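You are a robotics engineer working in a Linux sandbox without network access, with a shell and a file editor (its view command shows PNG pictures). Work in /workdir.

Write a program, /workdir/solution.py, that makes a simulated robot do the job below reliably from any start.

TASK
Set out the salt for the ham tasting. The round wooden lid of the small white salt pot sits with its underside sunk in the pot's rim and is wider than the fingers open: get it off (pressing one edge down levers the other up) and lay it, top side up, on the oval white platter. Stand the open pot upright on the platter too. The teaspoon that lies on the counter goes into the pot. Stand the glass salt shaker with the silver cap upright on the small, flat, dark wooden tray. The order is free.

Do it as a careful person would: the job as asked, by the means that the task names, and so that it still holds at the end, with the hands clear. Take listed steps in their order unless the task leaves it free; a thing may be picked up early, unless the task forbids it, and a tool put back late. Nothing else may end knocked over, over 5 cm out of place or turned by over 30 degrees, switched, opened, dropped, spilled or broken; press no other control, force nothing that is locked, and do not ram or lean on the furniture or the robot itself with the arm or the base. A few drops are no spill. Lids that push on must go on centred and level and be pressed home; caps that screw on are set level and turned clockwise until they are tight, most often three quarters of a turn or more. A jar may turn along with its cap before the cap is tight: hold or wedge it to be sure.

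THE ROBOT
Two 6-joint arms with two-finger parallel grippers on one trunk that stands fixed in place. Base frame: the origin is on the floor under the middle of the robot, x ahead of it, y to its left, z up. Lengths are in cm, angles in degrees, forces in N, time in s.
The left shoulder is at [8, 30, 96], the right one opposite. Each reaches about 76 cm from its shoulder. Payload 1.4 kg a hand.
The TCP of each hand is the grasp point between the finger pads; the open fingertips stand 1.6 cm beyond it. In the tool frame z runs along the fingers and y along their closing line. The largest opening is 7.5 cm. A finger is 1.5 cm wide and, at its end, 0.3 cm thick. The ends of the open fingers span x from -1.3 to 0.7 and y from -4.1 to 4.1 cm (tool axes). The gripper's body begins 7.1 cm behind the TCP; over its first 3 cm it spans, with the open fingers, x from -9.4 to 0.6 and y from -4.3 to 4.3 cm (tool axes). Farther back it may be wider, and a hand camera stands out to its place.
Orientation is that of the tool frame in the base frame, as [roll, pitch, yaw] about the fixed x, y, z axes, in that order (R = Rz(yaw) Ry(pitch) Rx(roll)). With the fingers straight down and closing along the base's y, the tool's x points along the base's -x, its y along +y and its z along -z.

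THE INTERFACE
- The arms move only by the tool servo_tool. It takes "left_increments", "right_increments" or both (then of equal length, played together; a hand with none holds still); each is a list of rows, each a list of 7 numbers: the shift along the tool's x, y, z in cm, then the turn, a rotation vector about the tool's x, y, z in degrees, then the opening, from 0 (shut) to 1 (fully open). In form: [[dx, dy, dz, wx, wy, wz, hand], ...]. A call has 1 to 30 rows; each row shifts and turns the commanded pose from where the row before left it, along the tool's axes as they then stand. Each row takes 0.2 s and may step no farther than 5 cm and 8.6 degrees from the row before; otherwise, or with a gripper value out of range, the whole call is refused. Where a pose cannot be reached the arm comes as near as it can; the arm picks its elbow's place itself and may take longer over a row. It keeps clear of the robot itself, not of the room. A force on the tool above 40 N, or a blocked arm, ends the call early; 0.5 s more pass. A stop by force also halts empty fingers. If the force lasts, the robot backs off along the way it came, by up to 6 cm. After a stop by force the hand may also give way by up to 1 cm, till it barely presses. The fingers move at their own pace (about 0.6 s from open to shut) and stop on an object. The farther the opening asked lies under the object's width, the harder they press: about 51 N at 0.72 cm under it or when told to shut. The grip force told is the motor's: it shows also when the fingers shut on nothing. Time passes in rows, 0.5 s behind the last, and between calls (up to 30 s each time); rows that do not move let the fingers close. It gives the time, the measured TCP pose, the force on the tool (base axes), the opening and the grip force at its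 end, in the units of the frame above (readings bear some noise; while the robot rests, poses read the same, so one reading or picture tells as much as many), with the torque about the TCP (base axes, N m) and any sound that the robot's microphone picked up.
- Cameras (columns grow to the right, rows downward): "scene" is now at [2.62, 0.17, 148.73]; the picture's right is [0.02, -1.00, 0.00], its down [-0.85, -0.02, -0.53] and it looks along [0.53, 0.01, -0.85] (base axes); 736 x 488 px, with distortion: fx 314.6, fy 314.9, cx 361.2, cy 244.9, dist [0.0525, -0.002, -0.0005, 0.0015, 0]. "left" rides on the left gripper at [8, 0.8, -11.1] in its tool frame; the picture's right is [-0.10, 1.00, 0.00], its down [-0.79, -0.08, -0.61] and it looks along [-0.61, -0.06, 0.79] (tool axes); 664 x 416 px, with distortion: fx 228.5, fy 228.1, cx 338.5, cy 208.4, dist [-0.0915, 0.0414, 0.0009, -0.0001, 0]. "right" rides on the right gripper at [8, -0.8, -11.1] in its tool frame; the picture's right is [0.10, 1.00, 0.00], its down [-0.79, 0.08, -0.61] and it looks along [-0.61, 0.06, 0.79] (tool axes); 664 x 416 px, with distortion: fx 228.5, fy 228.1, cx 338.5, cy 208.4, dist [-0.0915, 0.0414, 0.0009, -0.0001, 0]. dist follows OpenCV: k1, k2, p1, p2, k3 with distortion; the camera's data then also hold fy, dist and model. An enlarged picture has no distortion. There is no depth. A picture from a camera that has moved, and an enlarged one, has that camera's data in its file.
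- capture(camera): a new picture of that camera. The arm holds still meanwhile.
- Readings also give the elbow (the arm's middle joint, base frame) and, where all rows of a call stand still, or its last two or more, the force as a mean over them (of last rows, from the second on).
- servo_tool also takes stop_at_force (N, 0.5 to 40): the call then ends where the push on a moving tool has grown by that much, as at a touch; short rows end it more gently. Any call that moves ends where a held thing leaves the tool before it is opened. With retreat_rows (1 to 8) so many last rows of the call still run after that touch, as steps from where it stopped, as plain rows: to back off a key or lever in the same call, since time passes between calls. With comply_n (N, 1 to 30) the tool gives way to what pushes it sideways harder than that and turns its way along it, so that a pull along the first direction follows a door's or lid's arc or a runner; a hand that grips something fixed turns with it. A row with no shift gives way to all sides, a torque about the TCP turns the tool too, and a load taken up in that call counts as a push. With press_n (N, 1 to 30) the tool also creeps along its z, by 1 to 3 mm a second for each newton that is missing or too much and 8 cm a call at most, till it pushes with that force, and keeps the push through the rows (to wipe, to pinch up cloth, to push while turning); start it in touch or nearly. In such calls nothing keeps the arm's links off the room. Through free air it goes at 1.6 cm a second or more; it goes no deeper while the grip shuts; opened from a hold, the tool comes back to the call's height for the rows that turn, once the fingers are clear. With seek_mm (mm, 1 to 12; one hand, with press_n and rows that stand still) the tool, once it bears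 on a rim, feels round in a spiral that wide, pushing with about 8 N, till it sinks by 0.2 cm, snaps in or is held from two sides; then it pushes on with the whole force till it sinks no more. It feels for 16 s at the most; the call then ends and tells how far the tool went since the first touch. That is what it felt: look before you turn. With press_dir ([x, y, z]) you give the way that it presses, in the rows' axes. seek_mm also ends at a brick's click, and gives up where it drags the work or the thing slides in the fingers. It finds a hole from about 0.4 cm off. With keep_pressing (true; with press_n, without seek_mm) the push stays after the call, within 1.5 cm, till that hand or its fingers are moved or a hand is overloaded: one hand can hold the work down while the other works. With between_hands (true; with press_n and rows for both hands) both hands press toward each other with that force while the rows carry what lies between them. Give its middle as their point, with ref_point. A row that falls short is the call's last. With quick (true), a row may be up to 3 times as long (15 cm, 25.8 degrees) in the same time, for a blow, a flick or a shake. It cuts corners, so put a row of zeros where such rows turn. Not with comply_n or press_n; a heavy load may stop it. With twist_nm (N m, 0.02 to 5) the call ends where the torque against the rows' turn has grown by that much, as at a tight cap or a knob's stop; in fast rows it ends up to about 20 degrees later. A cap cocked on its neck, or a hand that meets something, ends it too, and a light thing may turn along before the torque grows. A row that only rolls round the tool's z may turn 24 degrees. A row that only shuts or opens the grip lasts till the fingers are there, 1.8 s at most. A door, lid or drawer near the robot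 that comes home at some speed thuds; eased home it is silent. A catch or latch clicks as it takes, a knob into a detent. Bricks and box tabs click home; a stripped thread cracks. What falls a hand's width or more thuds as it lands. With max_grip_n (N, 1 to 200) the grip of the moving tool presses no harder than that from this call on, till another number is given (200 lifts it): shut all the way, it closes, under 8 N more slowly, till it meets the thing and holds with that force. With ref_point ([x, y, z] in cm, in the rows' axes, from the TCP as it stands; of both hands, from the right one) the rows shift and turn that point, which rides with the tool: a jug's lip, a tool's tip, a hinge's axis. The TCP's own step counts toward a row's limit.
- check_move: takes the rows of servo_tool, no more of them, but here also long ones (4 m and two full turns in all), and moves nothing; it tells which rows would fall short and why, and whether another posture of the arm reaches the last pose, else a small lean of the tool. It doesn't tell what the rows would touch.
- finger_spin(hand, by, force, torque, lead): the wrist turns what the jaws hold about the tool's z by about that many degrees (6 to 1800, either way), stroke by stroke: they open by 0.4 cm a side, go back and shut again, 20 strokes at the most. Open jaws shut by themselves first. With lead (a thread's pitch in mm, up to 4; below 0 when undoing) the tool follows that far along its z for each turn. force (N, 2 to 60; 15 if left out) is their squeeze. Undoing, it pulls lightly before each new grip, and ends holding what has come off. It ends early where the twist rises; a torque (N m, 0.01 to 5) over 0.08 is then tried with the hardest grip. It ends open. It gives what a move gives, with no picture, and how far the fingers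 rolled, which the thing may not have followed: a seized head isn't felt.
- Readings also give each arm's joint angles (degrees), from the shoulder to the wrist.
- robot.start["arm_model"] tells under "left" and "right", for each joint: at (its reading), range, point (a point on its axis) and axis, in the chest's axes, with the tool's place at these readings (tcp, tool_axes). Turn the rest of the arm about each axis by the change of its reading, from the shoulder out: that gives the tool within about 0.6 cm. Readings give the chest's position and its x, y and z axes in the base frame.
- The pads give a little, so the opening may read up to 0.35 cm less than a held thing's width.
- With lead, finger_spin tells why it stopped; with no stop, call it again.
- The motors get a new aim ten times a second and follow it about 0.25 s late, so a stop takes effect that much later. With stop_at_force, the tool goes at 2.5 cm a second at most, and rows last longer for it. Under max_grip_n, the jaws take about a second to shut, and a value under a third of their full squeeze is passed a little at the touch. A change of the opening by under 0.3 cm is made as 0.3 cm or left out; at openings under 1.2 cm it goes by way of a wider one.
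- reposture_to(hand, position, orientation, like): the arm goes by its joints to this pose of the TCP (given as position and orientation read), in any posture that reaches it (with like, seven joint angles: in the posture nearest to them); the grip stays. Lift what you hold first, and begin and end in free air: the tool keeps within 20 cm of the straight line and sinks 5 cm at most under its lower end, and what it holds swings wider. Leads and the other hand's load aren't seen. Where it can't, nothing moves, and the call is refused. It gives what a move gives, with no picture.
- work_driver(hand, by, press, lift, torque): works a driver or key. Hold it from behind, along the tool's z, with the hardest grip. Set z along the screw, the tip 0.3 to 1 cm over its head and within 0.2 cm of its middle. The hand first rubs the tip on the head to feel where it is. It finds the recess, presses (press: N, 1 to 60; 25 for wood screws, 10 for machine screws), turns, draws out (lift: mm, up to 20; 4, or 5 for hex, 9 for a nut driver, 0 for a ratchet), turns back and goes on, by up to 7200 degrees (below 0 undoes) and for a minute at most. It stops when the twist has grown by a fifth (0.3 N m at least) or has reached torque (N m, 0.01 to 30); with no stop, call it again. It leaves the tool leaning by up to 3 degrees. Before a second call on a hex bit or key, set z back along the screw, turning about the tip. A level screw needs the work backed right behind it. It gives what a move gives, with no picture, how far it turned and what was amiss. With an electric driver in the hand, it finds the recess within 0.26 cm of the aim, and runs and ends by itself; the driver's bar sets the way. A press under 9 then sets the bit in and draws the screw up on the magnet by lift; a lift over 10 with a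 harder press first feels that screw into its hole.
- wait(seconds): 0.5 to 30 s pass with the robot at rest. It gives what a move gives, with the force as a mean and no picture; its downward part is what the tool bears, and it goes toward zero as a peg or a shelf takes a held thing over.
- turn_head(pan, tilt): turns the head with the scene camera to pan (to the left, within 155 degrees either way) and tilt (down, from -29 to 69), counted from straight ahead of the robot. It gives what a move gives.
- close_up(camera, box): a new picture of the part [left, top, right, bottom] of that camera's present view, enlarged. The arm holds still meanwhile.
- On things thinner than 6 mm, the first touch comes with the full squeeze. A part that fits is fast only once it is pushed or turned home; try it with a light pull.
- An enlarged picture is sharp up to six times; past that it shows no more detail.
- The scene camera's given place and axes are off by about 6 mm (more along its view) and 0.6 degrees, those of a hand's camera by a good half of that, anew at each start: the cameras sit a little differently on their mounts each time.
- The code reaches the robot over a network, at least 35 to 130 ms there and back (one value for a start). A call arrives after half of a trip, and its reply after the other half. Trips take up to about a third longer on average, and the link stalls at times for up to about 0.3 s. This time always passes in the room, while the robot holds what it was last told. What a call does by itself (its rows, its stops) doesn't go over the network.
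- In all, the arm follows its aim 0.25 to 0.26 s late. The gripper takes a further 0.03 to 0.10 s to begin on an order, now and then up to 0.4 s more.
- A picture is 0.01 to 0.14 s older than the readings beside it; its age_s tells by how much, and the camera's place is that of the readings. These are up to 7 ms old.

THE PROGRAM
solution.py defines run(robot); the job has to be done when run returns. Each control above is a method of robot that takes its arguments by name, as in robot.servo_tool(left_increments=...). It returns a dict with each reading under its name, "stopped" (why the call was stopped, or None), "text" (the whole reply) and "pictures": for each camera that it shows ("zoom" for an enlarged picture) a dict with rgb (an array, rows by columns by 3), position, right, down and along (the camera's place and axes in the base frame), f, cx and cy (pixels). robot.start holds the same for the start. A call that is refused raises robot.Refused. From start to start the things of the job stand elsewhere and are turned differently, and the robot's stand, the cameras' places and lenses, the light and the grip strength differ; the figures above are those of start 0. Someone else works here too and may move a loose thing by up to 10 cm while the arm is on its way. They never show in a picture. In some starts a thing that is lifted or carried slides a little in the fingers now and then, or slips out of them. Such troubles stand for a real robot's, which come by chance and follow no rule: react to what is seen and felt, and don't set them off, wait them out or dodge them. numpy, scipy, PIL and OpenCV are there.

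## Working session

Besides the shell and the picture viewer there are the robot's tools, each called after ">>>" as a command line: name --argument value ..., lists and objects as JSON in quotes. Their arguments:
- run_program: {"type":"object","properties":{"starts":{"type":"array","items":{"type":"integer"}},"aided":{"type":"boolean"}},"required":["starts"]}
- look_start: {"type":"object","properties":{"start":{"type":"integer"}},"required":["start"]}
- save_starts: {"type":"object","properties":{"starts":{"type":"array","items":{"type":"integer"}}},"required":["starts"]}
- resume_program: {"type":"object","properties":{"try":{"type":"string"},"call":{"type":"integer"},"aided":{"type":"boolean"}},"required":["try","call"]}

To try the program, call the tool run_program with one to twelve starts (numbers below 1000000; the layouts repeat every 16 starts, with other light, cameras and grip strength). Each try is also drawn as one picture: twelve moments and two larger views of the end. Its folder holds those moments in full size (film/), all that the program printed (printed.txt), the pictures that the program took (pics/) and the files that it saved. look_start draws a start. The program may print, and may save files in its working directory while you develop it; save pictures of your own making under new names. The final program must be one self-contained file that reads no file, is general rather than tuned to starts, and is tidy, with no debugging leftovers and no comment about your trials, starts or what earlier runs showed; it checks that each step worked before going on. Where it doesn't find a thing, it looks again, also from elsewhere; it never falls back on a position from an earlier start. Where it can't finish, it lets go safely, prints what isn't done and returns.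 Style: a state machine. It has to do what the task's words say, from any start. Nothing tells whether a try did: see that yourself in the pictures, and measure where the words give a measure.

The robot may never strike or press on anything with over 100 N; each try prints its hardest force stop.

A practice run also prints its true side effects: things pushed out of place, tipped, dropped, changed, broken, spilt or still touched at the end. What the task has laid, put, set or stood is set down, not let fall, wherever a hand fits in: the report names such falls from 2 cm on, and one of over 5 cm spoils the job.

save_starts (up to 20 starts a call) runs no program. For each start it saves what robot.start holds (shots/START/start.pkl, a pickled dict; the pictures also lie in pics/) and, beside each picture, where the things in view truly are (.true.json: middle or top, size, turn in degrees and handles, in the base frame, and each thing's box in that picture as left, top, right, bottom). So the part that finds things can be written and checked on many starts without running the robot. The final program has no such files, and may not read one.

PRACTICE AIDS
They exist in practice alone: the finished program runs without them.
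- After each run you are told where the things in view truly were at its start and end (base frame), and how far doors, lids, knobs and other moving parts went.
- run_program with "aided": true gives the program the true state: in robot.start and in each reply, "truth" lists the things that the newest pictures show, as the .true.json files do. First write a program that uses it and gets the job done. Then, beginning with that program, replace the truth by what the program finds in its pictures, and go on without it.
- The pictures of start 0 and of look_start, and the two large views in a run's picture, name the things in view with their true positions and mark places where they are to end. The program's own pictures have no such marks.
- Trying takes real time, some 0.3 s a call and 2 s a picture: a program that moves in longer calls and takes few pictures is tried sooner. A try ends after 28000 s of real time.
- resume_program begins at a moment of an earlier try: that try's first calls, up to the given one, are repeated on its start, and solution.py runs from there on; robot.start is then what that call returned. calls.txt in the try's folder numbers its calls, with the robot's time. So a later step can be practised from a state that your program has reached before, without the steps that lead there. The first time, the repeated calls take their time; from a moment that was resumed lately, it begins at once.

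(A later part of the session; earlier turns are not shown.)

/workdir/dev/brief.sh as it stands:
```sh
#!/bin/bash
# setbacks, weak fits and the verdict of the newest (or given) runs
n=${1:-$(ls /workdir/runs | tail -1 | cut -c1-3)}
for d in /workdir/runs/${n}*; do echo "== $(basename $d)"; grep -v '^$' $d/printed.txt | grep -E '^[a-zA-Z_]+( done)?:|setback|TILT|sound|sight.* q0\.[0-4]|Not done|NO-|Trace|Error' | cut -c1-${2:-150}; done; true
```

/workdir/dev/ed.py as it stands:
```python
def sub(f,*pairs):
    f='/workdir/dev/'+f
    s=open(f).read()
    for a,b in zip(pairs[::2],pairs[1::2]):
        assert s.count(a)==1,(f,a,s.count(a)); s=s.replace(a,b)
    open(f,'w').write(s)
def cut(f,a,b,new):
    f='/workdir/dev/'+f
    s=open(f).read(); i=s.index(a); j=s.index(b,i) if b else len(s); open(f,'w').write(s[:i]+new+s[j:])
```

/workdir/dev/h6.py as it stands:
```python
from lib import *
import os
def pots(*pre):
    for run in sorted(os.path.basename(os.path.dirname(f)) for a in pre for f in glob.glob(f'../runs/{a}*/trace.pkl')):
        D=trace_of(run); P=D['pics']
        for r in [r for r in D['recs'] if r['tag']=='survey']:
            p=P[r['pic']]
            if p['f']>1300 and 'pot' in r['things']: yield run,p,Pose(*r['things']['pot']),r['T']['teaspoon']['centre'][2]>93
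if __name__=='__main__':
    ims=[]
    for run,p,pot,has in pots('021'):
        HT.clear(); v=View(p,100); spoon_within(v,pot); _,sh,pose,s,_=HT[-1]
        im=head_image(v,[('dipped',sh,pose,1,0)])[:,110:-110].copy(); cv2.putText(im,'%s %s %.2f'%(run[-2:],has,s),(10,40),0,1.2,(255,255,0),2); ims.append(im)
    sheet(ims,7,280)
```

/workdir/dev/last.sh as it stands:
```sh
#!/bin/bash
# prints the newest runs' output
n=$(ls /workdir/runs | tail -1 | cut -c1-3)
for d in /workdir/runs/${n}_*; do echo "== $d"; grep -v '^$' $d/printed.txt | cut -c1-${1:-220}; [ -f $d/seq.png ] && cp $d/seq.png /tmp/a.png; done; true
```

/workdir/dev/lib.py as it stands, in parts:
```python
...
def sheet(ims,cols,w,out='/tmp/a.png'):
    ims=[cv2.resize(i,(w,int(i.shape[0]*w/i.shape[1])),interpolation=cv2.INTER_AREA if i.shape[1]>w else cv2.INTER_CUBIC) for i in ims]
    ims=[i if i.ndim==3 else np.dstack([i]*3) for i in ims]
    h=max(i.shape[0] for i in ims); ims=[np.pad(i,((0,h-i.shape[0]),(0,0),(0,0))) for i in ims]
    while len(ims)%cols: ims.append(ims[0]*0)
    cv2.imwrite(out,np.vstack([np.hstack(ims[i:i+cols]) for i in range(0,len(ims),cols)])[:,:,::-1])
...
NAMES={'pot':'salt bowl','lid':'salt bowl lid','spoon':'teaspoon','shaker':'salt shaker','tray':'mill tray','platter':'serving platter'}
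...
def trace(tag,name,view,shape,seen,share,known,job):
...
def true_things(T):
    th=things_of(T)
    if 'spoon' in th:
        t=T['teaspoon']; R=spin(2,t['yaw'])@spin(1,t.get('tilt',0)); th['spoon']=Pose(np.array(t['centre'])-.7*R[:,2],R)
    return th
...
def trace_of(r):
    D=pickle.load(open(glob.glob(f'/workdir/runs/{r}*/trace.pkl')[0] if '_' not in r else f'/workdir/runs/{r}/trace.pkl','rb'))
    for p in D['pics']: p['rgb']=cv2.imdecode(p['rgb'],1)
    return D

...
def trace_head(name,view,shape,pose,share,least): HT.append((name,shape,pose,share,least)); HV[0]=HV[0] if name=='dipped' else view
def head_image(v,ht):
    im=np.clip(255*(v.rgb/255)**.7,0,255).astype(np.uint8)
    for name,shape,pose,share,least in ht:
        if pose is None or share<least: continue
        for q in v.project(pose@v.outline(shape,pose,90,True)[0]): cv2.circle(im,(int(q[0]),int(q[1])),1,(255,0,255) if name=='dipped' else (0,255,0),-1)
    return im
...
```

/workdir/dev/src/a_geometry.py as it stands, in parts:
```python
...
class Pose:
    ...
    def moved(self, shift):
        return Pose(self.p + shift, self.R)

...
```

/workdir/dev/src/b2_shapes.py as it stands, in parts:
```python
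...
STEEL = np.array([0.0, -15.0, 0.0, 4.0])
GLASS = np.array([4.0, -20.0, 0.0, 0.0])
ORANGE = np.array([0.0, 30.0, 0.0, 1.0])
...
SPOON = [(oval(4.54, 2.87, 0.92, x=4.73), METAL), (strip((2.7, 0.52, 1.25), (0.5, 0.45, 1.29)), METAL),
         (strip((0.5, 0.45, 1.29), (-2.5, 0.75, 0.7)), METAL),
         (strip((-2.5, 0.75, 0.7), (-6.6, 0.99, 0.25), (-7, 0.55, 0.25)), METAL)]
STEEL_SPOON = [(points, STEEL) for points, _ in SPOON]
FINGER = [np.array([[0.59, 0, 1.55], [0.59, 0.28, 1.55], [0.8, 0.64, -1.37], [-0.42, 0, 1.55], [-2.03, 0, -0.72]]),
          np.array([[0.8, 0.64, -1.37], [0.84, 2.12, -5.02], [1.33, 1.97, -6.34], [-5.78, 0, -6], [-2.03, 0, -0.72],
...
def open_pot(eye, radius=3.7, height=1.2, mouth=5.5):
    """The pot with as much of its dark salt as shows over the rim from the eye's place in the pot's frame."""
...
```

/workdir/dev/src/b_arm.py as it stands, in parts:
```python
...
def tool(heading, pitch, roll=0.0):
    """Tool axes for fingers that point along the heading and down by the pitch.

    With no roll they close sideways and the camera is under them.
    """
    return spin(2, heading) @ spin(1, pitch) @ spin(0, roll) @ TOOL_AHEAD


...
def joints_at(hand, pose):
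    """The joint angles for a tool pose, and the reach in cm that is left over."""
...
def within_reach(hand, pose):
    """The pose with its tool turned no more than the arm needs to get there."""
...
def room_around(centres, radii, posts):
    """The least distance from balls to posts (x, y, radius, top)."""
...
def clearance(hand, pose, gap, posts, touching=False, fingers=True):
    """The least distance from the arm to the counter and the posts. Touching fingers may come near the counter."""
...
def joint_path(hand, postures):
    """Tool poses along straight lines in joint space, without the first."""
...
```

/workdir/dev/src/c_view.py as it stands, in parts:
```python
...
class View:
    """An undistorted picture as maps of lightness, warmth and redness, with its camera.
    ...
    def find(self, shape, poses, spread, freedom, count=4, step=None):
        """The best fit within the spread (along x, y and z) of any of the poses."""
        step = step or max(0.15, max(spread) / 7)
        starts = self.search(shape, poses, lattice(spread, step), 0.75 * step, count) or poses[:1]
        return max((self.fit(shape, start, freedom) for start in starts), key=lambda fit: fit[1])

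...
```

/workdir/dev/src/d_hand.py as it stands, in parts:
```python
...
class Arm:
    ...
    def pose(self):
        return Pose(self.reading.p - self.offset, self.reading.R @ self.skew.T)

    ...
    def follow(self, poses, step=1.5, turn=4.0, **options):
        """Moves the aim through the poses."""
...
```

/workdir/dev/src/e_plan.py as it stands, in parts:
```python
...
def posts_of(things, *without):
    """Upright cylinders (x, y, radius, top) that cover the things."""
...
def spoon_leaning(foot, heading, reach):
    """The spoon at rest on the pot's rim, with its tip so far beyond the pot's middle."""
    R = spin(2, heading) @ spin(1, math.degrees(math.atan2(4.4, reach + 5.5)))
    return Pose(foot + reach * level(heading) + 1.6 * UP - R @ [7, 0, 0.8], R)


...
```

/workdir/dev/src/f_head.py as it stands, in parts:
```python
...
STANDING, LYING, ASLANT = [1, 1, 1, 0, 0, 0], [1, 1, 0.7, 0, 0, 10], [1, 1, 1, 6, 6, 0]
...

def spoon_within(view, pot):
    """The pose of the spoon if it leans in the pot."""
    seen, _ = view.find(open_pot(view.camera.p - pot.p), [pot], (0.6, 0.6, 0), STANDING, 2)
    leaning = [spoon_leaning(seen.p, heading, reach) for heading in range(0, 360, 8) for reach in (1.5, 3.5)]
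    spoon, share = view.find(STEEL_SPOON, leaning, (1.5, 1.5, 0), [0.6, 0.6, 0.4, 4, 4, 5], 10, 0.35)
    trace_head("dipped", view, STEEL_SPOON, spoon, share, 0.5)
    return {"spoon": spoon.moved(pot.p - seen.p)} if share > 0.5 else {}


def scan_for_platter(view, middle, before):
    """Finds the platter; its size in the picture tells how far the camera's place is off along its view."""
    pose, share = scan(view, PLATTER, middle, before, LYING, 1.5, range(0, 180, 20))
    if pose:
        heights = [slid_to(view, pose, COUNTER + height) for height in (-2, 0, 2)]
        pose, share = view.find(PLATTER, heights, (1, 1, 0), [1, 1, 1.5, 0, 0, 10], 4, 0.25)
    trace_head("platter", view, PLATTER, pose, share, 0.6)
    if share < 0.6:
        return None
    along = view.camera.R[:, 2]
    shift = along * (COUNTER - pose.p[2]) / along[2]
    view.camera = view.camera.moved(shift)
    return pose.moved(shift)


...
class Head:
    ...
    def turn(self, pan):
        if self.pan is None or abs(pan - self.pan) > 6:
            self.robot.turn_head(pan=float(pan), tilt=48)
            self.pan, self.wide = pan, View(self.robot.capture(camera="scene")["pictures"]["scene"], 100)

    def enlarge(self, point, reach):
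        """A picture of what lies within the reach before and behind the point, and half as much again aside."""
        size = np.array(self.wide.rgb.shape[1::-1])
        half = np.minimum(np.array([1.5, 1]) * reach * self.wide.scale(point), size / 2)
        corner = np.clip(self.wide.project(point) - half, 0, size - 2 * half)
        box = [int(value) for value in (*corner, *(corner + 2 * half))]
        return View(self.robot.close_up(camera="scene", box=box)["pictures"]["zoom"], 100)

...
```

View /tmp/a.png

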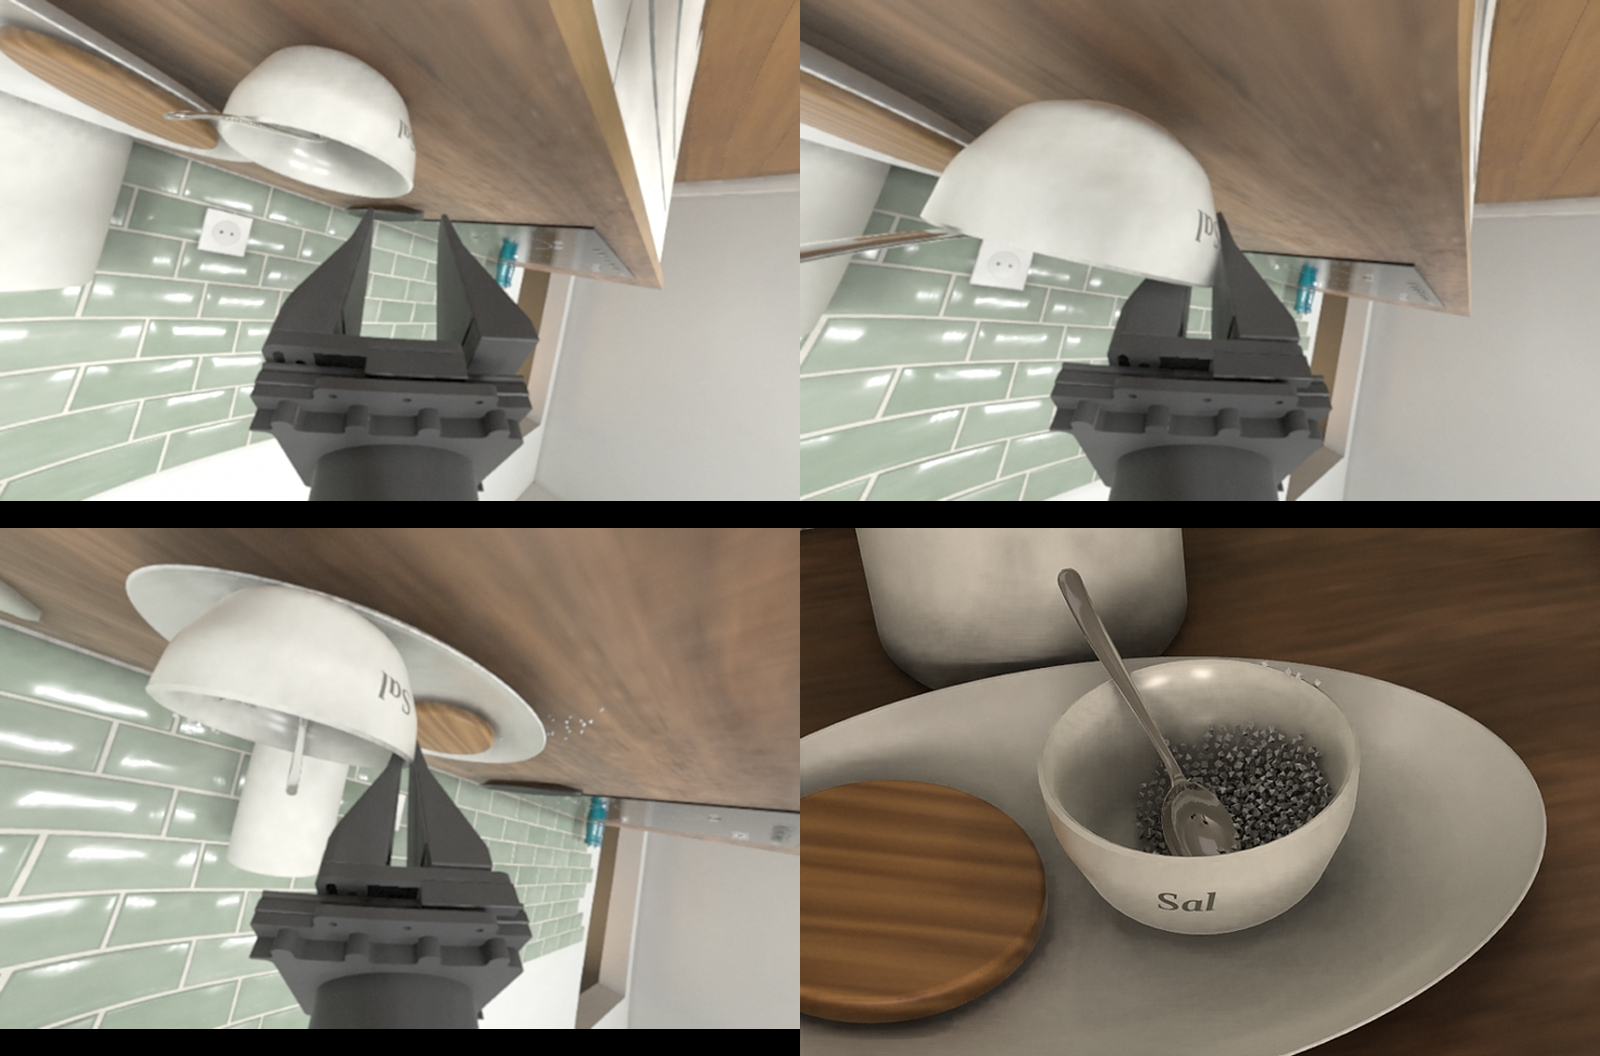

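```bash
cd /workdir/dev; cat > h7.py <<'E'
from lib import *
from h6 import pots
import multiprocessing as mp
cv2.setNumThreads(1)
S=list(pots(*sys.argv[1:]))
def within(p,pot,var):
    med,parts,hide,tint,need=var
    p=dict(p); 
    if med: p['rgb']=cv2.medianBlur(np.ascontiguousarray(p['rgb']),med)
    v=View(p,need); eye=v.camera.p-pot.p
    seen,_=v.find(open_pot(eye),[pot],(.6,.6,0),STANDING,2)
    if hide: v.hide(open_pot(eye,4.2,1.6)[:1],seen,2)
    tint=np.array(tint,float); sh=[(q,tint) for q,_ in SPOON[parts:]]
    lean=[spoon_leaning(seen.p,h,r) for h in range(0,360,8) for r in (1.5,3.5)]
    sp,s=v.find(sh,lean,(1.5,1.5,0),[.6,.6,.4,4,4,5],10,.35)
    return s,head_image(v,[('dipped',sh,sp,1,0)])[:,110:-110].copy()
V=[(9,0,0,STEEL,100),(0,1,1,STEEL,80),(5,1,1,[0,-15,0,8],80),(7,0,0,[0,-15,0,7],100),(0,0,1,[0,-15,0,8],60)]
def one(a): return within(S[a[0]][1],S[a[0]][2],V[a[1]])
if __name__=='__main__':
    has=np.array([s[3] for s in S])
    with mp.Pool(2) as P:
        for k in range(len(V)):
            o=P.map(one,[(i,k) for i in range(len(S))]); s=np.array([x[0] for x in o]); print(k,'true',np.sort(s[has])[:6],'false',np.sort(s[~has])[-5:])
            for (sc,im) in o: cv2.putText(im,'%.2f'%sc,(10,40),0,1.2,(255,255,0),2)
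            sheet([x[1] for x in o],7,280,'/tmp/v%d.png'%k)
E
OMP_NUM_THREADS=1 python h7.py 021
```

```text
0 true [0.34 0.41 0.41 0.43 0.53 0.55] false [0.29 0.29 0.38 0.39 0.43]
1 true [0.26 0.36 0.56 0.62 0.7  0.79] false [0.23 0.23 0.24 0.24 0.26]
2 true [0.39 0.7  0.73 0.74 0.75 0.8 ] false [0.28 0.3  0.34 0.4  0.41]
3 true [0.53 0.59 0.62 0.62 0.63 0.63] false [0.48 0.49 0.51 0.51 0.62]
4 true [0.47 0.57 0.62 0.65 0.67 0.74] false [0.32 0.33 0.33 0.38 0.38]
```

View /tmp/v2.png

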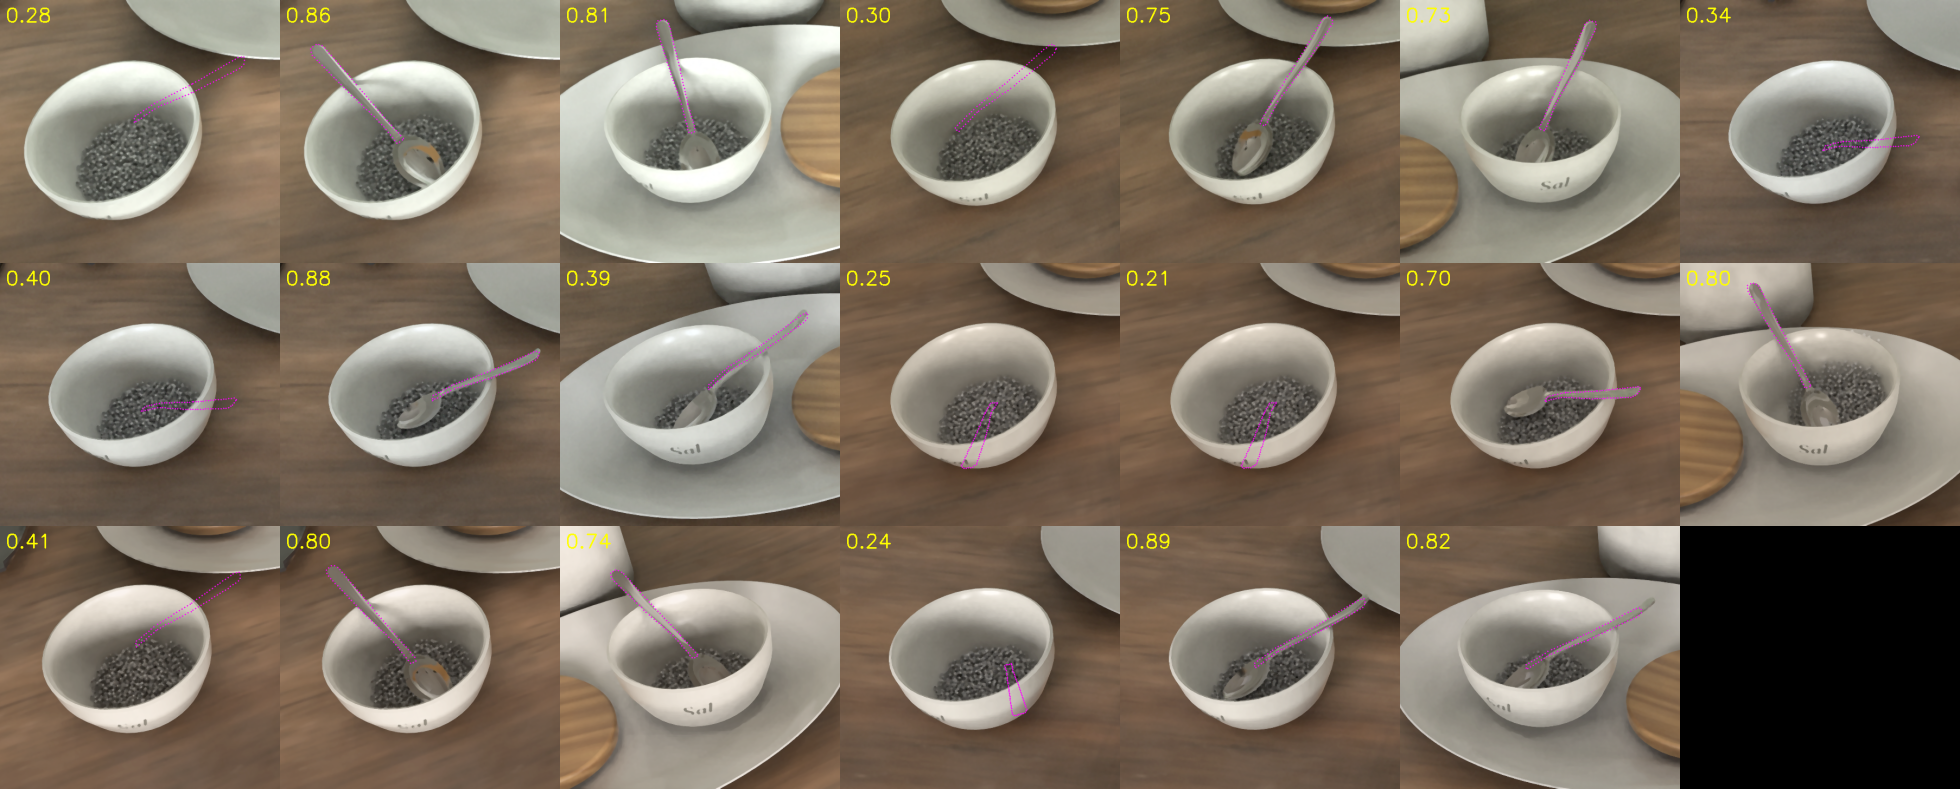

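```bash
cd /workdir/dev; sed -i 's/^V=.*/V=[(0,1,1,[0,-15,0,8],80),(0,1,1,[0,-15,0,12],80),(0,1,1,[0,-8,0,12],80),(0,1,1,[-4,-20,0,10],80),(0,1,1,[-6,-20,0,6],80)]/' h7.py; OMP_NUM_THREADS=1 python h7.py 021
```

```text
0 true [0.72 0.72 0.75 0.82 0.83 0.83] false [0.37 0.39 0.4  0.41 0.47]
1 true [0.72 0.75 0.77 0.79 0.85 0.86] false [0.42 0.53 0.54 0.54 0.54]
2 true [0.71 0.77 0.79 0.83 0.85 0.85] false [0.45 0.48 0.53 0.55 0.56]
3 true [0.62 0.68 0.7  0.79 0.8  0.81] false [0.47 0.52 0.55 0.6  0.63]
4 true [0.53 0.55 0.62 0.68 0.69 0.71] false [0.55 0.57 0.6  0.6  0.62]
```

```bash
cd /workdir/dev; python - <<'E'
from ed import *
cut('src/f_head.py','def spoon_within','def scan_for_platter','''def spoon_within(view, pot):
    """The spoon, if its handle leans on the pot's rim. The grainy salt is left out of the view."""
    eye = view.camera.p - pot.p
    seen, _ = view.find(open_pot(eye), [pot], (0.6, 0.6, 0), STANDING, 2)
    view.hide(open_pot(eye, 4.2, 1.6)[:1], seen, 2)
    leaning = [spoon_leaning(seen.p, heading, reach) for heading in range(0, 360, 8) for reach in (1.5, 3.5)]
    spoon, share = view.find(HANDLE, leaning, (1.5, 1.5, 0), [0.6, 0.6, 0.4, 4, 4, 5], 10, 0.35)
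    trace_head("dipped", view, HANDLE, spoon, share, 0.55)
    return {"spoon": spoon.moved(pot.p - seen.p)} if share > 0.55 else {}


''')
sub('src/f_head.py','["zoom"], 100)','["zoom"], 85)','["scene"], 100)','["scene"], 85)')
sub('src/b2_shapes.py','GLASS = np','GREY = np.array([0.0, -15.0, 0.0, 8.0])\nGLASS = np','FINGER = [','HANDLE = [(points, GREY) for points, _ in SPOON[1:]]\nFINGER = [')
E
```

```text
(no output)
```

>>> run_program --starts '[45,47]' --aided true

```text
start 45: the program ran to its end; ended at 329 s after 193 calls; force stops 0; side effects: none; picture: runs/022_start45/film.png
truly, at the start (base frame, cm): salt bowl lid middle [50.0, 9.9, 96.4], turned -90.0 degrees; serving platter middle [69.5, -7.1, 91.4], turned -90.0 degrees; teaspoon middle [45.4, -2.8, 90.7], turned -21.0 degrees; salt bowl middle [50.0, 9.9, 93.0], turned -90.0 degrees; salt shaker middle [43.1, -12.7, 96.1], turned -23.0 degrees; mill tray middle [46.8, -25.9, 90.4], turned 98.0 degrees; salt shaker cap middle [43.1, -12.7, 102.6], turned -23.0 degrees
truly, at the end (base frame, cm): salt bowl lid middle [71.1, 0.8, 91.8], turned -110.0 degrees; serving platter middle [69.5, -7.1, 91.4], turned -90.0 degrees; teaspoon middle [67.0, -14.1, 95.4], turned 37.0 degrees; salt bowl middle [68.7, -11.3, 93.6], turned -143.0 degrees; salt shaker middle [47.3, -25.7, 97.0], turned -42.0 degrees; mill tray middle [46.8, -25.9, 90.4], turned 98.0 degrees; salt shaker cap middle [47.3, -25.7, 103.5], turned -42.0 degrees
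truly, parts that move: hob one zone key slides from 0 (shut) to 2 (open) mm: -0 at the start, -0 to -0 on the way, -0 at the end; hob four zone key slides from 0 (shut) to 2 (open) mm: -0 at the start, -0 to -0 on the way, -0 at the end; hob three zone key slides from 0 (shut) to 2 (open) mm: -0 at the start, -0 to -0 on the way, -0 at the end; hob two zone key slides from 0 (shut) to 2 (open) mm: -0 at the start, -0 to -0 on the way, -0 at the end; linen top drawer slides from 0 (shut) to 410 (open) mm: 0 at the start, 0 to 0 on the way, 0 at the end

start 47: the program ran to its end; ended at 304 s after 179 calls; force stops 0; side effects: none; picture: runs/022_start47/film.png
truly, at the start (base frame, cm): salt bowl lid middle [50.0, 32.7, 96.4], turned -90.0 degrees; serving platter middle [69.5, 15.7, 91.4], turned -90.0 degrees; teaspoon middle [48.9, 15.5, 90.7], turned 64.0 degrees; salt bowl middle [50.0, 32.7, 93.0], turned -90.0 degrees; salt shaker middle [47.1, -1.6, 96.1], turned 76.0 degrees; mill tray middle [58.0, -7.3, 90.4], turned 0.0 degrees; hob four zone key middle [45.8, 83.8, 90.6], slid to -0.0 (shut 0.0, open 0.2); hob three zone key middle [45.8, 87.8, 90.6], slid to -0.0 (shut 0.0, open 0.2); salt shaker cap middle [47.1, -1.6, 102.6], turned 76.0 degrees; hob two zone key middle [45.8, 91.8, 90.6], slid to -0.0 (shut 0.0, open 0.2); hob one zone key middle [45.8, 95.8, 90.6], slid to -0.0 (shut 0.0, open 0.2); sink cupboard door middle [41.3, -39.0, 46.4], turned to 0.0 degrees (shut 0.0, open 100.0)
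truly, at the end (base frame, cm): salt bowl lid middle [68.5, 9.3, 91.6], turned -111.0 degrees; serving platter middle [69.5, 15.7, 91.4], turned -90.0 degrees; teaspoon middle [71.9, 20.6, 95.5], turned 165.0 degrees; salt bowl middle [69.2, 21.5, 93.6], turned -98.0 degrees; salt shaker middle [58.1, -7.0, 97.0], turned 67.0 degrees; mill tray middle [58.0, -7.3, 90.4], turned 0.0 degrees
truly, parts that move: hob four zone key slides from 0 (shut) to 2 (open) mm: -0 at the start, -0 to -0 on the way, -0 at the end; hob three zone key slides from 0 (shut) to 2 (open) mm: -0 at the start, -0 to -0 on the way, -0 at the end; hob two zone key slides from 0 (shut) to 2 (open) mm: -0 at the start, -0 to -0 on the way, -0 at the end; hob one zone key slides from 0 (shut) to 2 (open) mm: -0 at the start, -0 to -0 on the way, -0 at the end; sink cupboard door turns from 0 (shut) to 100 (open) degrees: 0 at the start, 0 to 0 on the way, 0 at the end; linen top drawer slides from 0 (shut) to 410 (open) mm: 0 at the start, 0 to 0 on the way, 0 at the end
```

```bash
cd /workdir/dev; ./brief.sh; grep -h 'held' ../runs/022*/printed.txt | cut -c1-150; cat > cl.py <<'E'
from lib import *
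# cl.py run lo hi thing
D=trace_of(sys.argv[1]); lo,hi=int(sys.argv[2]),int(sys.argv[3]); m=NAMES[sys.argv[4]]
for i,(n,k,rep,T) in enumerate(D['calls'],1):
    if not lo<=i<=hi: continue
    h=next((a[:-11] for a in k if a.endswith('_increments')),None)
    if not h: print(i,n); continue
    rows=np.array(k[h+'_increments']); t=T[m]
    R=Rotation.from_euler('xyz',rep[h+'_orientation'],degrees=True).as_matrix()
    print(i,'t%.1f n%d'%(rep['time_s'],len(rows)),(R@rows[:,:3].sum(0)).round(1),np.array(rep[h+'_position']).round(1),'g%.2f F%.0f'%(rep[h+'_finger_gap'],rep[h+'_grasp_force']),np.array(rep[h+'_wrist_force']).round(),'el%.0f'%rep[h+'_joint angles'][3],np.array(t['centre']),'t%s y%s'%(t.get('tilt'),t.get('yaw')),rep.get('stopped') or '',[(a,b) for a,b in rep.items() if 'reach' in a] or '')
E
```

```text
== 022_start45
stand_pot: the right arm stopped: stopped in row 12 (right hand): the held thing left the tool; the commanded pose is now the measured one
  setback t232 c143 tcp [ 46.79  14.84 102.42] lag [0. 0. 0.] gap 0.00 bowl [48.7 15.2 93. ] t0
== 022_start47
  sight spoon t145 c86 q0.29 d [ 1.7  -1.05  0.12] rot [-2. -3. -1.] gap 3.06 poon [46.6  7.6 90.7] t5
take_spoon: the spoon is not where it was seen
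  setback t145 c86 tcp [48.08 15.33 94.66] lag [ 0.    0.23 -0.29] gap 3.06 poon [46.6  7.6 90.7] t5
  held shaker t43 c24 q0.77 d [ 0.13 -0.1   0.21] rot [ 0. -0. -0.] gap 4.32 -> [ 43.2 -13.1  98.3] t1 aker [ 43.1 -12.6  98.6] t2
  held shaker t50 c29 q0.92 d [ 0.08  0.   -0.14] rot [-0. -1.  0.] gap 4.32 -> [ 43.  -26.6  99.5] t1 aker [ 43.  -26.2  99.8] t2
  held lid t103 c64 q0.65 d [ 0.   -0.12  0.09] rot [ 0.  0. -3.] gap 1.12 -> [ 50.5  10.1 100.7] t18  lid [52.1 11.9 99.7] t21
  held lid t107 c67 q0.78 d [-0.01  0.07  0.15] rot [-1. -0.  0.] gap 1.12 -> [65.1 -2.  96.6] t17  lid [66.5 -0.4 95.8] t21
  held spoon t164 c106 q0.97 d [-0.03  0.1   0.04] rot [-0. -1.  1.] gap 0.56 -> [45.5 -3.3 92.5] t1 poon [45.3 -2.7 92.5] t1
  held spoon t174 c110 q0.52 d [0.01 0.01 0.03] rot [ 0. -0.  0.] gap 0.56 -> [ 50.2   9.9 102.2] t41 poon [ 50.5  11.1 102.3] t45
  held pot t229 c142 q0.85 d [-0.11  0.17  0.13] rot [ 0. -0. -1.] gap 0.88 -> [50.2 10.3 95.3] t3 bowl [50.  11.1 95.2] t2
stand_pot: the right arm stopped: stopped in row 12 (right hand): the held thing left the tool; the commanded pose is now the measured one
  held pot t277 c168 q0.77 d [0.36 0.15 0.1 ] rot [-0.  2.  2.] gap 0.96 -> [48.2 14.4 94.4] t6 bowl [48.1 15.3 94.2] t7
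  held pot t295 c176 q0.55 d [-0.07  0.05 -0.16] rot [0. 3. 1.] gap 0.96 -> [ 60.7 -16.6  97.8] t7 bowl [ 60.7 -15.2  97.6] t7
  held shaker t45 c25 q0.92 d [ 0.16 -0.07 -0.01] rot [ 1. -1. -1.] gap 4.31 -> [46.4 -0.6 98.3] t1 aker [46.9 -1.4 98.5] t2
  held shaker t48 c28 q0.90 d [ 0.07 -0.06 -0.05] rot [-0. -1.  0.] gap 4.31 -> [53.8 -7.7 99.1] t1 aker [54.3 -8.2 99.4] t3
  held lid t95 c59 q0.95 d [-0.19  0.14  0.3 ] rot [-0. -3. -1.] gap 1.54 -> [ 51.   33.2 100.3] t17  lid [ 51.   32.7 100.2] t19
  held lid t102 c62 q0.75 d [-0.04  0.03  0.12] rot [-0. -0. -0.] gap 1.54 -> [64.4 11.  96.9] t16  lid [64.3 10.8 96.7] t19
  held spoon t189 c111 q0.89 d [0.04 0.   0.01] rot [ 0. -0. -1.] gap 0.56 -> [46.3  8.8 92.5] t1 poon [46.4  7.7 92.6] t6
  held spoon t200 c117 q0.68 d [-0.09  0.05  0.14] rot [ 0. -2. -2.] gap 0.56 -> [ 50.3  33.6 102.6] t40 poon [ 50.   32.5 103.2] t40
  held pot t251 c150 q0.96 d [-0.03  0.01  0.07] rot [-3. -3.  3.] gap 0.90 -> [50.1 33.8 94.9] t5 bowl [50.3 33.2 94.9] t5
  held pot t261 c157 q0.78 d [-0.03 -0.08  0.05] rot [-1.  0. -0.] gap 0.90 -> [60.  24.2 97.2] t6 bowl [60.1 23.8 97. ] t6
```

```bash
cd /workdir/dev; python cl.py 022_start45 136 146 pot; python cl.py 022_start45 164 191 pot | cut -c1-130;  python cl.py 022_start47 165 177 pot | cut -c1-170
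```

```text
136 t221.9 n1 [ 0.  -0.  -0.6] [47.  15.1 96.4] g3.60 F0 [2. 2. 3.] el58 [50.3 10.4 93. ] t0 y-94.0  
137 t223.3 n4 [ 0.   0.  -1.6] [47.  15.2 94.8] g3.60 F0 [2. 3. 2.] el62 [50.3 10.4 93. ] t0 y-94.0  
138 t224.0 n1 [ 0.  -0.1 -0.6] [47.  15.1 94.4] g3.60 F0 [1. 0. 2.] el63 [50.3 10.4 93. ] t0 y-94.0  
139 t226.2 n7 [0. 0. 0.] [47.1 15.1 94.2] g0.92 F51 [2. 2. 2.] el63 [50.1 10.8 93.1] t2 y-93.0  
140 t227.8 n5 [0.2 0.1 2.5] [46.4 14.5 94.4] g0.88 F51 [ 3.  3. -2.] el60 [49.3 10.3 93.2] t3 y-93.0  
141 t228.7 n2 [0.8 0.6 1.7] [47.1 15.3 96.4] g0.88 F51 [-7. -9. -5.] el50 [50.  11.1 95.2] t2 y-93.0  
142 capture
143 t232.0 n17 [-0.4 -0.3  9.6] [ 46.9  15.7 102.8] g0.00 F39 [6. 8. 4.] el38 [48.7 15.2 93. ] t0 y-110.0 stopped in row 12 (right hand): the held thing left the tool; the commanded pose is now the measured one 
144 t234.2 n7 [0. 0. 0.] [ 46.9  15.7 102.8] g3.60 F0 [-3. -2. -2.] el38 [48.7 15.2 93. ] t0 y-110.0  
145 t236.7 n9 [-2.4 -1.9  7.2] [ 45.   13.9 109.2] g3.60 F0 [8. 9. 4.] el29 [48.7 15.2 93. ] t0 y-110.0  
146 t243.3 n30 [-70.2 -27.9   0.7] [ 25.1 -48.  112.6] g7.52 F0 [2. 0. 3.] el101 [48.7 15.2 93. ] t0 y-110.0  
164 t274.0 n7 [0. 0. 0.] [44.  18.1 94.3] g1.04 F50 [1. 2. 2.] el68 [48.4 15.1 93.1] t1 y-114.0  
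165 t275.8 n6 [ 0.4 -0.1  3. ] [43.9 17.6 95.2] g0.96 F51 [-4. -4. -4.] el65 [48.2 14.8 93.3] t6 y-114.0  
166 t276.5 n1 [0.1 0.5 1.1] [43.5 17.3 95.4] g0.96 F51 [-7. -9. -6.] el62 [47.7 14.3 93.4] t7 y-114.0  
167 t277.3 n1 [0.5 0.8 0.8] [43.9 18.3 96.3] g0.96 F51 [ -9. -12.  -6.] el55 [48.1 15.3 94.2] t7 y-114.0  
168 capture
169 t281.5 n16 [-0.2 -0.7  9.1] [ 43.4  17.6 105.6] g0.96 F51 [-6. -7. -6.] el28 [ 47.5  14.8 103.5] t7 y-115.0  
170 t282.3 n1 [0.5 0.7 0.1] [ 43.9  18.2 104.7] g0.96 F52 [6. 7. 1.] el30 [ 48.   15.4 102.5] t7 y-115.0  
171 t283.0 n1 [0.1 0.1 1.1] [ 44.1  18.4 105.3] g0.96 F51 [-0. -1. -4.] el31 [ 48.2  15.6 103.3] t7 y-116.0  
172 t289.6 n30 [  8.2 -21.6   0.6] [ 55.6  -1.  105.9] g0.96 F51 [8. 5. 1.] el43 [ 58.4  -4.9 103.9] t7 y-135.0  
173 t293.8 n18 [  0.7 -10.4  -6.8] [ 57.4 -11.2  99.1] g0.96 F51 [ 8.  3. -1.] el78 [ 59.4 -15.5  97.2] t7 y-144.0  
174 t294.5 n1 [1.2 0.2 0.1] [ 58.5 -11.  100.7] g0.96 F51 [-9. -2. -5.] el74 [ 60.5 -15.2  98.9] t7 y-144.0  
175 t295.3 n1 [-0.   0.  -1.4] [ 58.7 -10.9  99.4] g0.96 F51 [ 4.  2. -0.] el76 [ 60.7 -15.2  97.6] t7 y-144.0  
176 capture
177 t299.4 n13 [ 6.1  3.1 -0.2] [64.7 -8.2 98.7] g0.96 F51 [-8. -3. -5.] el50 [ 66.9 -12.7  96.8] t7 y-145.0  
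178 t300.1 n1 [ 1.2  0.5 -0.7] [66.2 -7.5 98.3] g0.96 F51 [-16.  -6.  -6.] el42 [ 68.4 -12.   96.5] t8 y-144.0  
179 t301.1 n2 [-1.2 -0.5  0.3] [64.8 -8.  96.4] g0.96 F51 [13.  4. -2.] el50 [ 67.  -12.5  94.4] t7 y-144.0  
180 t302.0 n2 [1.1 0.4 1.2] [ 66.2  -7.6 100.4] g0.96 F51 [-12.  -4.  -7.] el36 [ 68.5 -12.   98.6] t8 y-144.0  
181 t303.0 n2 [-0.5 -0.1 -2.6] [66.  -7.7 96.2] g0.96 F51 [12.  4. -1.] el48 [ 68.2 -12.1  94.3] t7 y-144.0  
182 t303.7 n1 [0.1 0.1 1.5] [65.8 -7.8 97.5] g0.96 F51 [-6. -3. -5.] el45 [ 68.  -12.1  95.6] t7 y-144.0  
183 t304.9 n3 [-0.1 -0.  -1.5] [65.7 -7.7 95.9] g0.96 F51 [15.  4.  2.] el49 [ 68.  -12.1  94. ] t7 y-144.0  
184 t305.6 n1 [ 0.2  0.1 -0.2] [65.8 -7.8 95.9] g0.96 F52 [ 2.  2. -4.] el49 [ 68.  -12.1  94. ] t7 y-144.0  
185 t306.8 n3 [-0.  -0.  -0.4] [66.  -7.6 95.9] g0.96 F51 [15.  6.  1.] el50 [ 68.2 -12.1  94. ] t7 y-144.0  
186 t308.0 n3 [-0.  -0.  -0.4] [66.1 -7.6 95.9] g0.96 F51 [9. 3. 0.] el50 [ 68.4 -12.   94. ] t8 y-144.0  
187 t309.1 n3 [-0.  -0.  -0.4] [66.2 -7.6 95.9] g0.96 F51 [8. 3. 2.] el52 [ 68.5 -12.   94. ] t8 y-144.0  
188 t310.2 n3 [-0.  -0.  -0.4] [66.3 -7.6 95.8] g0.96 F51 [12.  5.  1.] el53 [ 68.6 -12.   94. ] t8 y-144.0  
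189 t312.4 n7 [0. 0. 0.] [66.6 -7.4 96.3] g3.56 F0 [7. 2. 0.] el53 [ 68.7 -11.3  93.6] t0 y-143.0  
190 t314.8 n9 [-2.8 -1.5  6.9] [ 63.7  -8.8 103.7] g3.56 F0 [9. 4. 3.] el52 [ 68.7 -11.3  93.6] t0 y-143.0  
191 t321.0 n28 [-65.9  10.    7.3] [ 18.7 -48.3 110. ] g7.44 F0 [2. 0. 0.] el111 [ 68.7 -11.3  93.6] t0 y-143.0  
165 t271.3 n1 [ 0.2 -0.   0.5] [70.  26.3 97.2] g0.90 F58 [ 2.  1. -4.] el30 [67.9 21.6 95.5] t8 y-96.0  
166 t272.7 n3 [-0.1  0.  -1.5] [69.9 26.3 96.4] g0.90 F58 [-14.   1.  -8.] el31 [68.1 21.6 95.3] t8 y-96.0  
167 t273.6 n1 [-0.1 -0.  -0.2] [69.8 26.3 96.4] g0.90 F58 [9. 0. 0.] el32 [68.1 21.6 95.3] t8 y-96.0  
168 t274.8 n3 [-0.   0.  -0.4] [69.8 26.3 96. ] g0.90 F58 [-4.  0. -3.] el34 [68.1 21.6 95. ] t8 y-96.0  
169 t276.2 n3 [-0.   0.  -0.4] [69.8 26.3 95.4] g0.90 F58 [-6.  0. -4.] el36 [68.1 21.6 94.4] t8 y-96.0  
170 t277.4 n3 [-0.   0.  -0.4] [69.9 26.3 95.1] g0.90 F58 [ 5.  0. -2.] el37 [68.2 21.6 94.1] t8 y-96.0  
171 t278.6 n3 [-0.   0.  -0.4] [70.1 26.3 95. ] g0.90 F58 [10. -0. -0.] el39 [68.5 21.5 94. ] t8 y-96.0  
172 t279.8 n3 [-0.   0.  -0.4] [70.2 26.1 95. ] g0.90 F58 [17.  1.  2.] el40 [68.7 21.4 94. ] t8 y-96.0  
173 t281.0 n3 [-0.   0.  -0.4] [70.3 26.1 95. ] g0.89 F58 [8. 0. 2.] el42 [68.7 21.3 94.1] t9 y-96.0  
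174 t282.2 n3 [-0.   0.  -0.4] [70.4 26.1 94.9] g0.89 F58 [8. 0. 2.] el43 [68.8 21.3 94.1] t9 y-96.0  
175 t285.3 n7 [0. 0. 0.] [70.4 26.2 94.9] g3.59 F0 [ 0. -1.  0.] el43 [69.2 21.5 93.6] t0 y-98.0  
176 t287.9 n10 [-3.1  0.6  7. ] [ 67.9  26.3 101.9] g3.59 F0 [ 3. -0. -1.] el43 [69.2 21.5 93.6] t0 y-98.0  
177 t294.1 n28 [-56.1 -10.7  11. ] [ 18.7  47.8 109.6] g7.49 F0 [ 1. -1.  2.] el112 [69.2 21.5 93.6] t0 y-98.0  
```

```bash
cd /workdir/dev; cat > c1.py <<'E'
from lib import *
import os
def carries(*pre):
    for run in sorted(os.path.basename(os.path.dirname(f)) for a in pre for f in glob.glob(f'../runs/{a}*/trace.pkl')):
        D=pickle.load(open(f'../runs/{run}/trace.pkl','rb')); R=[r for r in D['recs'] if r['tag']!='sight']
        for a,b in zip(R,R[1:]):
            if a['tag']==b['tag']=='held':
                A,B=Pose(*a['tcp']),Pose(*b['tcp']); cam=np.array(D['pics'][a['pic']]['position'])
                hand='left' if D['pics'][a['pic']]['down']@A.R[:,1]<0 else 'right'
                if np.linalg.norm(A.p-B.p)>3: yield run,a['name'],hand,A,B,a['gap'],posts_of(true_things(a['T']),a['name']),np.vstack([p[::3] for p,_ in a['shape']])
def old(hand,start,goal,gap,posts,load,want):
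    def room(pose):
        pts=pose@load; return min(clearance(hand,pose,gap,posts)+1.7-want,pts[:,2].min()-COUNTER,room_around(pts,0.,posts))
    ways=[]
    for h in min(start.p[2],goal.p[2])+np.arange(0,20,.5):
        ends=[within_reach(hand,p.moved(max(0,h-p.p[2])*UP)) for p in(start,goal)]
        path=joint_path(hand,[joints_at(hand,p)[0] for p in ends]); ways.append((min(room(p) for p in ends+path),h,[(p@load)[:,2].min()-90 for p in path]))
        if ways[-1][0]>1.7: break
    return max(ways,key=lambda w:w[0]-.01*w[1])
if __name__=='__main__':
    out={}
    for run,name,hand,A,B,gap,posts,load in carries('018','019_start34','019_start38','019_start39','019_start40','020','021','022'):
        w=min(1.7,*(clearance(hand,p,gap,posts)-.2 for p in(A,B)))
        o,n=old(hand,A,B,gap,posts,load,1.7),old(hand,A,B,gap,posts,load,w)
        out.setdefault(name,[]).append('%s%s %.0f/%.0f(%.1f)'%(run[-2:],hand[0],max(o[2]),max(n[2]),w))
    for k,v in out.items(): print(k,'; '.join(v))
E
python c1.py
```

```text
shaker 32r 4/4(1.7); 33r 4/4(1.7); 34r 4/4(1.7); 38r 3/3(1.7); 39r 4/4(1.7); 40r 4/4(1.7); 35r 4/4(1.7); 36r 4/4(1.7); 37r 4/4(1.7); 41r 4/4(1.7); 42r 4/4(1.7); 41r 4/4(1.7); 43r 4/4(1.7); 44r 4/4(1.7); 45r 4/4(1.7); 46r 4/4(1.7); 47r 4/4(1.7); 45r 4/4(1.7); 47r 3/3(1.7)
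lid 32l 8/8(1.7); 33l 8/8(1.7); 34l 10/10(1.7); 38l 9/8(0.3); 39l 9/9(1.7); 40r 8/8(1.7); 35r 8/8(1.7); 36l 9/8(0.2); 37l 8/8(1.7); 41l 9/9(1.7); 42r 8/8(1.7); 41l 10/10(1.7); 43r 8/8(1.7); 44l 9/9(1.7); 45r 8/8(1.7); 46r 8/8(1.7); 47l 8/8(1.7); 45r 8/8(1.7); 47l 8/8(1.7)
spoon 32l 8/8(1.6); 33l 9/9(1.7); 34r 8/8(1.7); 38r 9/9(1.7); 39l 8/8(1.7); 40r 9/9(1.7); 35l 9/9(1.7); 36l 10/10(1.7); 37l 8/8(1.7); 41r 11/11(1.7); 42r 8/8(1.6); 41r 9/9(1.5); 43r 8/8(1.7); 44l 10/10(1.6); 45l 8/8(1.7); 46r 8/8(1.7); 47l 10/10(1.4); 45l 8/8(1.7); 47l 9/9(1.7)
pot 32l 5/5(1.7); 33l 5/5(1.7); 33l 5/5(1.7); 34l 5/5(1.7); 38r 5/5(1.7); 39l 5/5(1.7); 40r 5/5(1.7); 35r 5/5(1.7); 36r 5/5(1.7); 37l 5/5(1.7); 41l 5/5(1.7); 42r 5/5(1.7); 41l 5/5(1.7); 43r 5/5(1.7); 44l 4/4(1.7); 45r 12/5(0.9); 46r 5/5(1.7); 47l 5/5(1.7); 45r 11/5(1.3); 47l 4/4(1.7)
```

```bash
cd /workdir/dev; cat > ../solution.py <<'E'
import sys; sys.path.insert(0,'/workdir/dev')
from lib import *
def run(robot):
    a=Arm(robot,'left'); a.follow([Pose([26,30,108],tool(0,60))],3,6); a.follow([Pose([56,30,108],tool(0,50))],3,6)
    R=a.command.R
    for pitch_rows in ([[*(R.T@[2,0,0]),0,0,0,1]]*7+[[*(R.T@[-2,0,0]),0,0,0,1]]*7,):
        rep=robot.check_move(left_increments=[[*(R.T@[.5,0,0]),0,0,0,1]]*30); print(rep['text'][:900])
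        print([(round(.5*i,1),round(joints_at('left',a.command.moved([.5*i,0,0]))[1],2),round(joints_at('left',a.command.moved([.5*i,0,0]))[0][2])) for i in range(8,30,2)])
        rep=robot.servo_tool(left_increments=pitch_rows); print(rep['text'][:700]); print([k for k in rep][:4])
    print('\n'*3000)
E
```

```text
(no output)
```

>>> run_program --starts '[44]'

```text
start 44: the program ran to its end; ended at 6 s after 4 calls; force stops 0; side effects: none; picture: runs/023_start44/film.png
truly, at the start (base frame, cm): salt bowl lid middle [50.0, 28.2, 96.4], turned -90.0 degrees; serving platter middle [69.5, 11.2, 91.4], turned -90.0 degrees; teaspoon middle [45.8, 11.1, 90.7], turned 64.0 degrees; salt bowl middle [50.0, 28.2, 93.0], turned -90.0 degrees; salt shaker middle [43.6, -14.0, 96.1], turned -13.0 degrees; mill tray middle [63.5, -15.2, 90.4], turned -15.0 degrees; salt shaker cap middle [43.6, -14.0, 102.6], turned -13.0 degrees
truly, at the end (base frame, cm): salt bowl lid middle [50.0, 28.2, 96.4], turned -90.0 degrees; serving platter middle [69.5, 11.2, 91.4], turned -90.0 degrees; teaspoon middle [45.8, 11.1, 90.7], turned 64.0 degrees; salt bowl middle [50.0, 28.2, 93.0], turned -90.0 degrees; salt shaker middle [43.6, -14.0, 96.1], turned -13.0 degrees; mill tray middle [63.5, -15.2, 90.4], turned -15.0 degrees; salt shaker cap middle [43.6, -14.0, 102.6], turned -13.0 degrees; spoon rest middle [81.3, 38.5, 91.0], turned -90.0 degrees; big kitchen roll middle [90.0, 10.2, 101.4], turned -90.0 degrees
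```

```bash
cd /workdir/dev; ./last.sh 900
```

```text
== /workdir/runs/023_start44
left hand would fall short: row 9, 10, 11, 12, 13, 14, 15, 16, 17, 18, 19, 20, 21, 22, 23, 24, 25, 26, 27, 28, 29, 30 (row 9: the arm can't take that pose from this posture; short by 0.7 cm and 0.0 degrees; no clear posture reaches the last pose from here)
[(4.0, -0.33, 14), (5.0, -1.1, 14), (6.0, -1.88, 14), (7.0, -2.67, 14), (8.0, -3.46, 14), (9.0, -4.26, 14), (10.0, -5.07, 14), (11.0, -5.88, 14), (12.0, -6.7, 14), (13.0, -7.53, 14), (14.0, -8.36, 14)]
time_s: 5.8
left_position: [59.43, 29.84, 107.75]
left_orientation: [-179.9, 39.4, -179.8]
left_wrist_force: [-0.9, -1.1, -0.7]
left_torque: [-0.04, 0.02, 0.07]
left_finger_gap: 7.49
left_grasp_force: 0.1
left_joint angles: [0.2, 48.5, 0.0, 17.0, 75.1, 90.2, 0.3]
left_elbow: [27.79, 29.9, 113.52]
left hand out of reach, approached as far as the arm can: row 2 (row 2: the arm can't take that pose from this posture; short by 0.4 cm and 0.0 degrees)
right_position: [30.72, -30.26, 88.46]
right_orientation: [-179.6, 0.4, 179.9]
right_wrist_force: [-0.7, -0.1, 0.4]
right_torque: [0.05, 0.03, 0.0]
right_finger_gap: 7.49
right_grasp_force: 0.1
right_joint angles: [-0.3, 7.9, 0.0, 118.3, 53.4, 90.4,
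['stopped', 'text', 'time_s', 'left_position']
```

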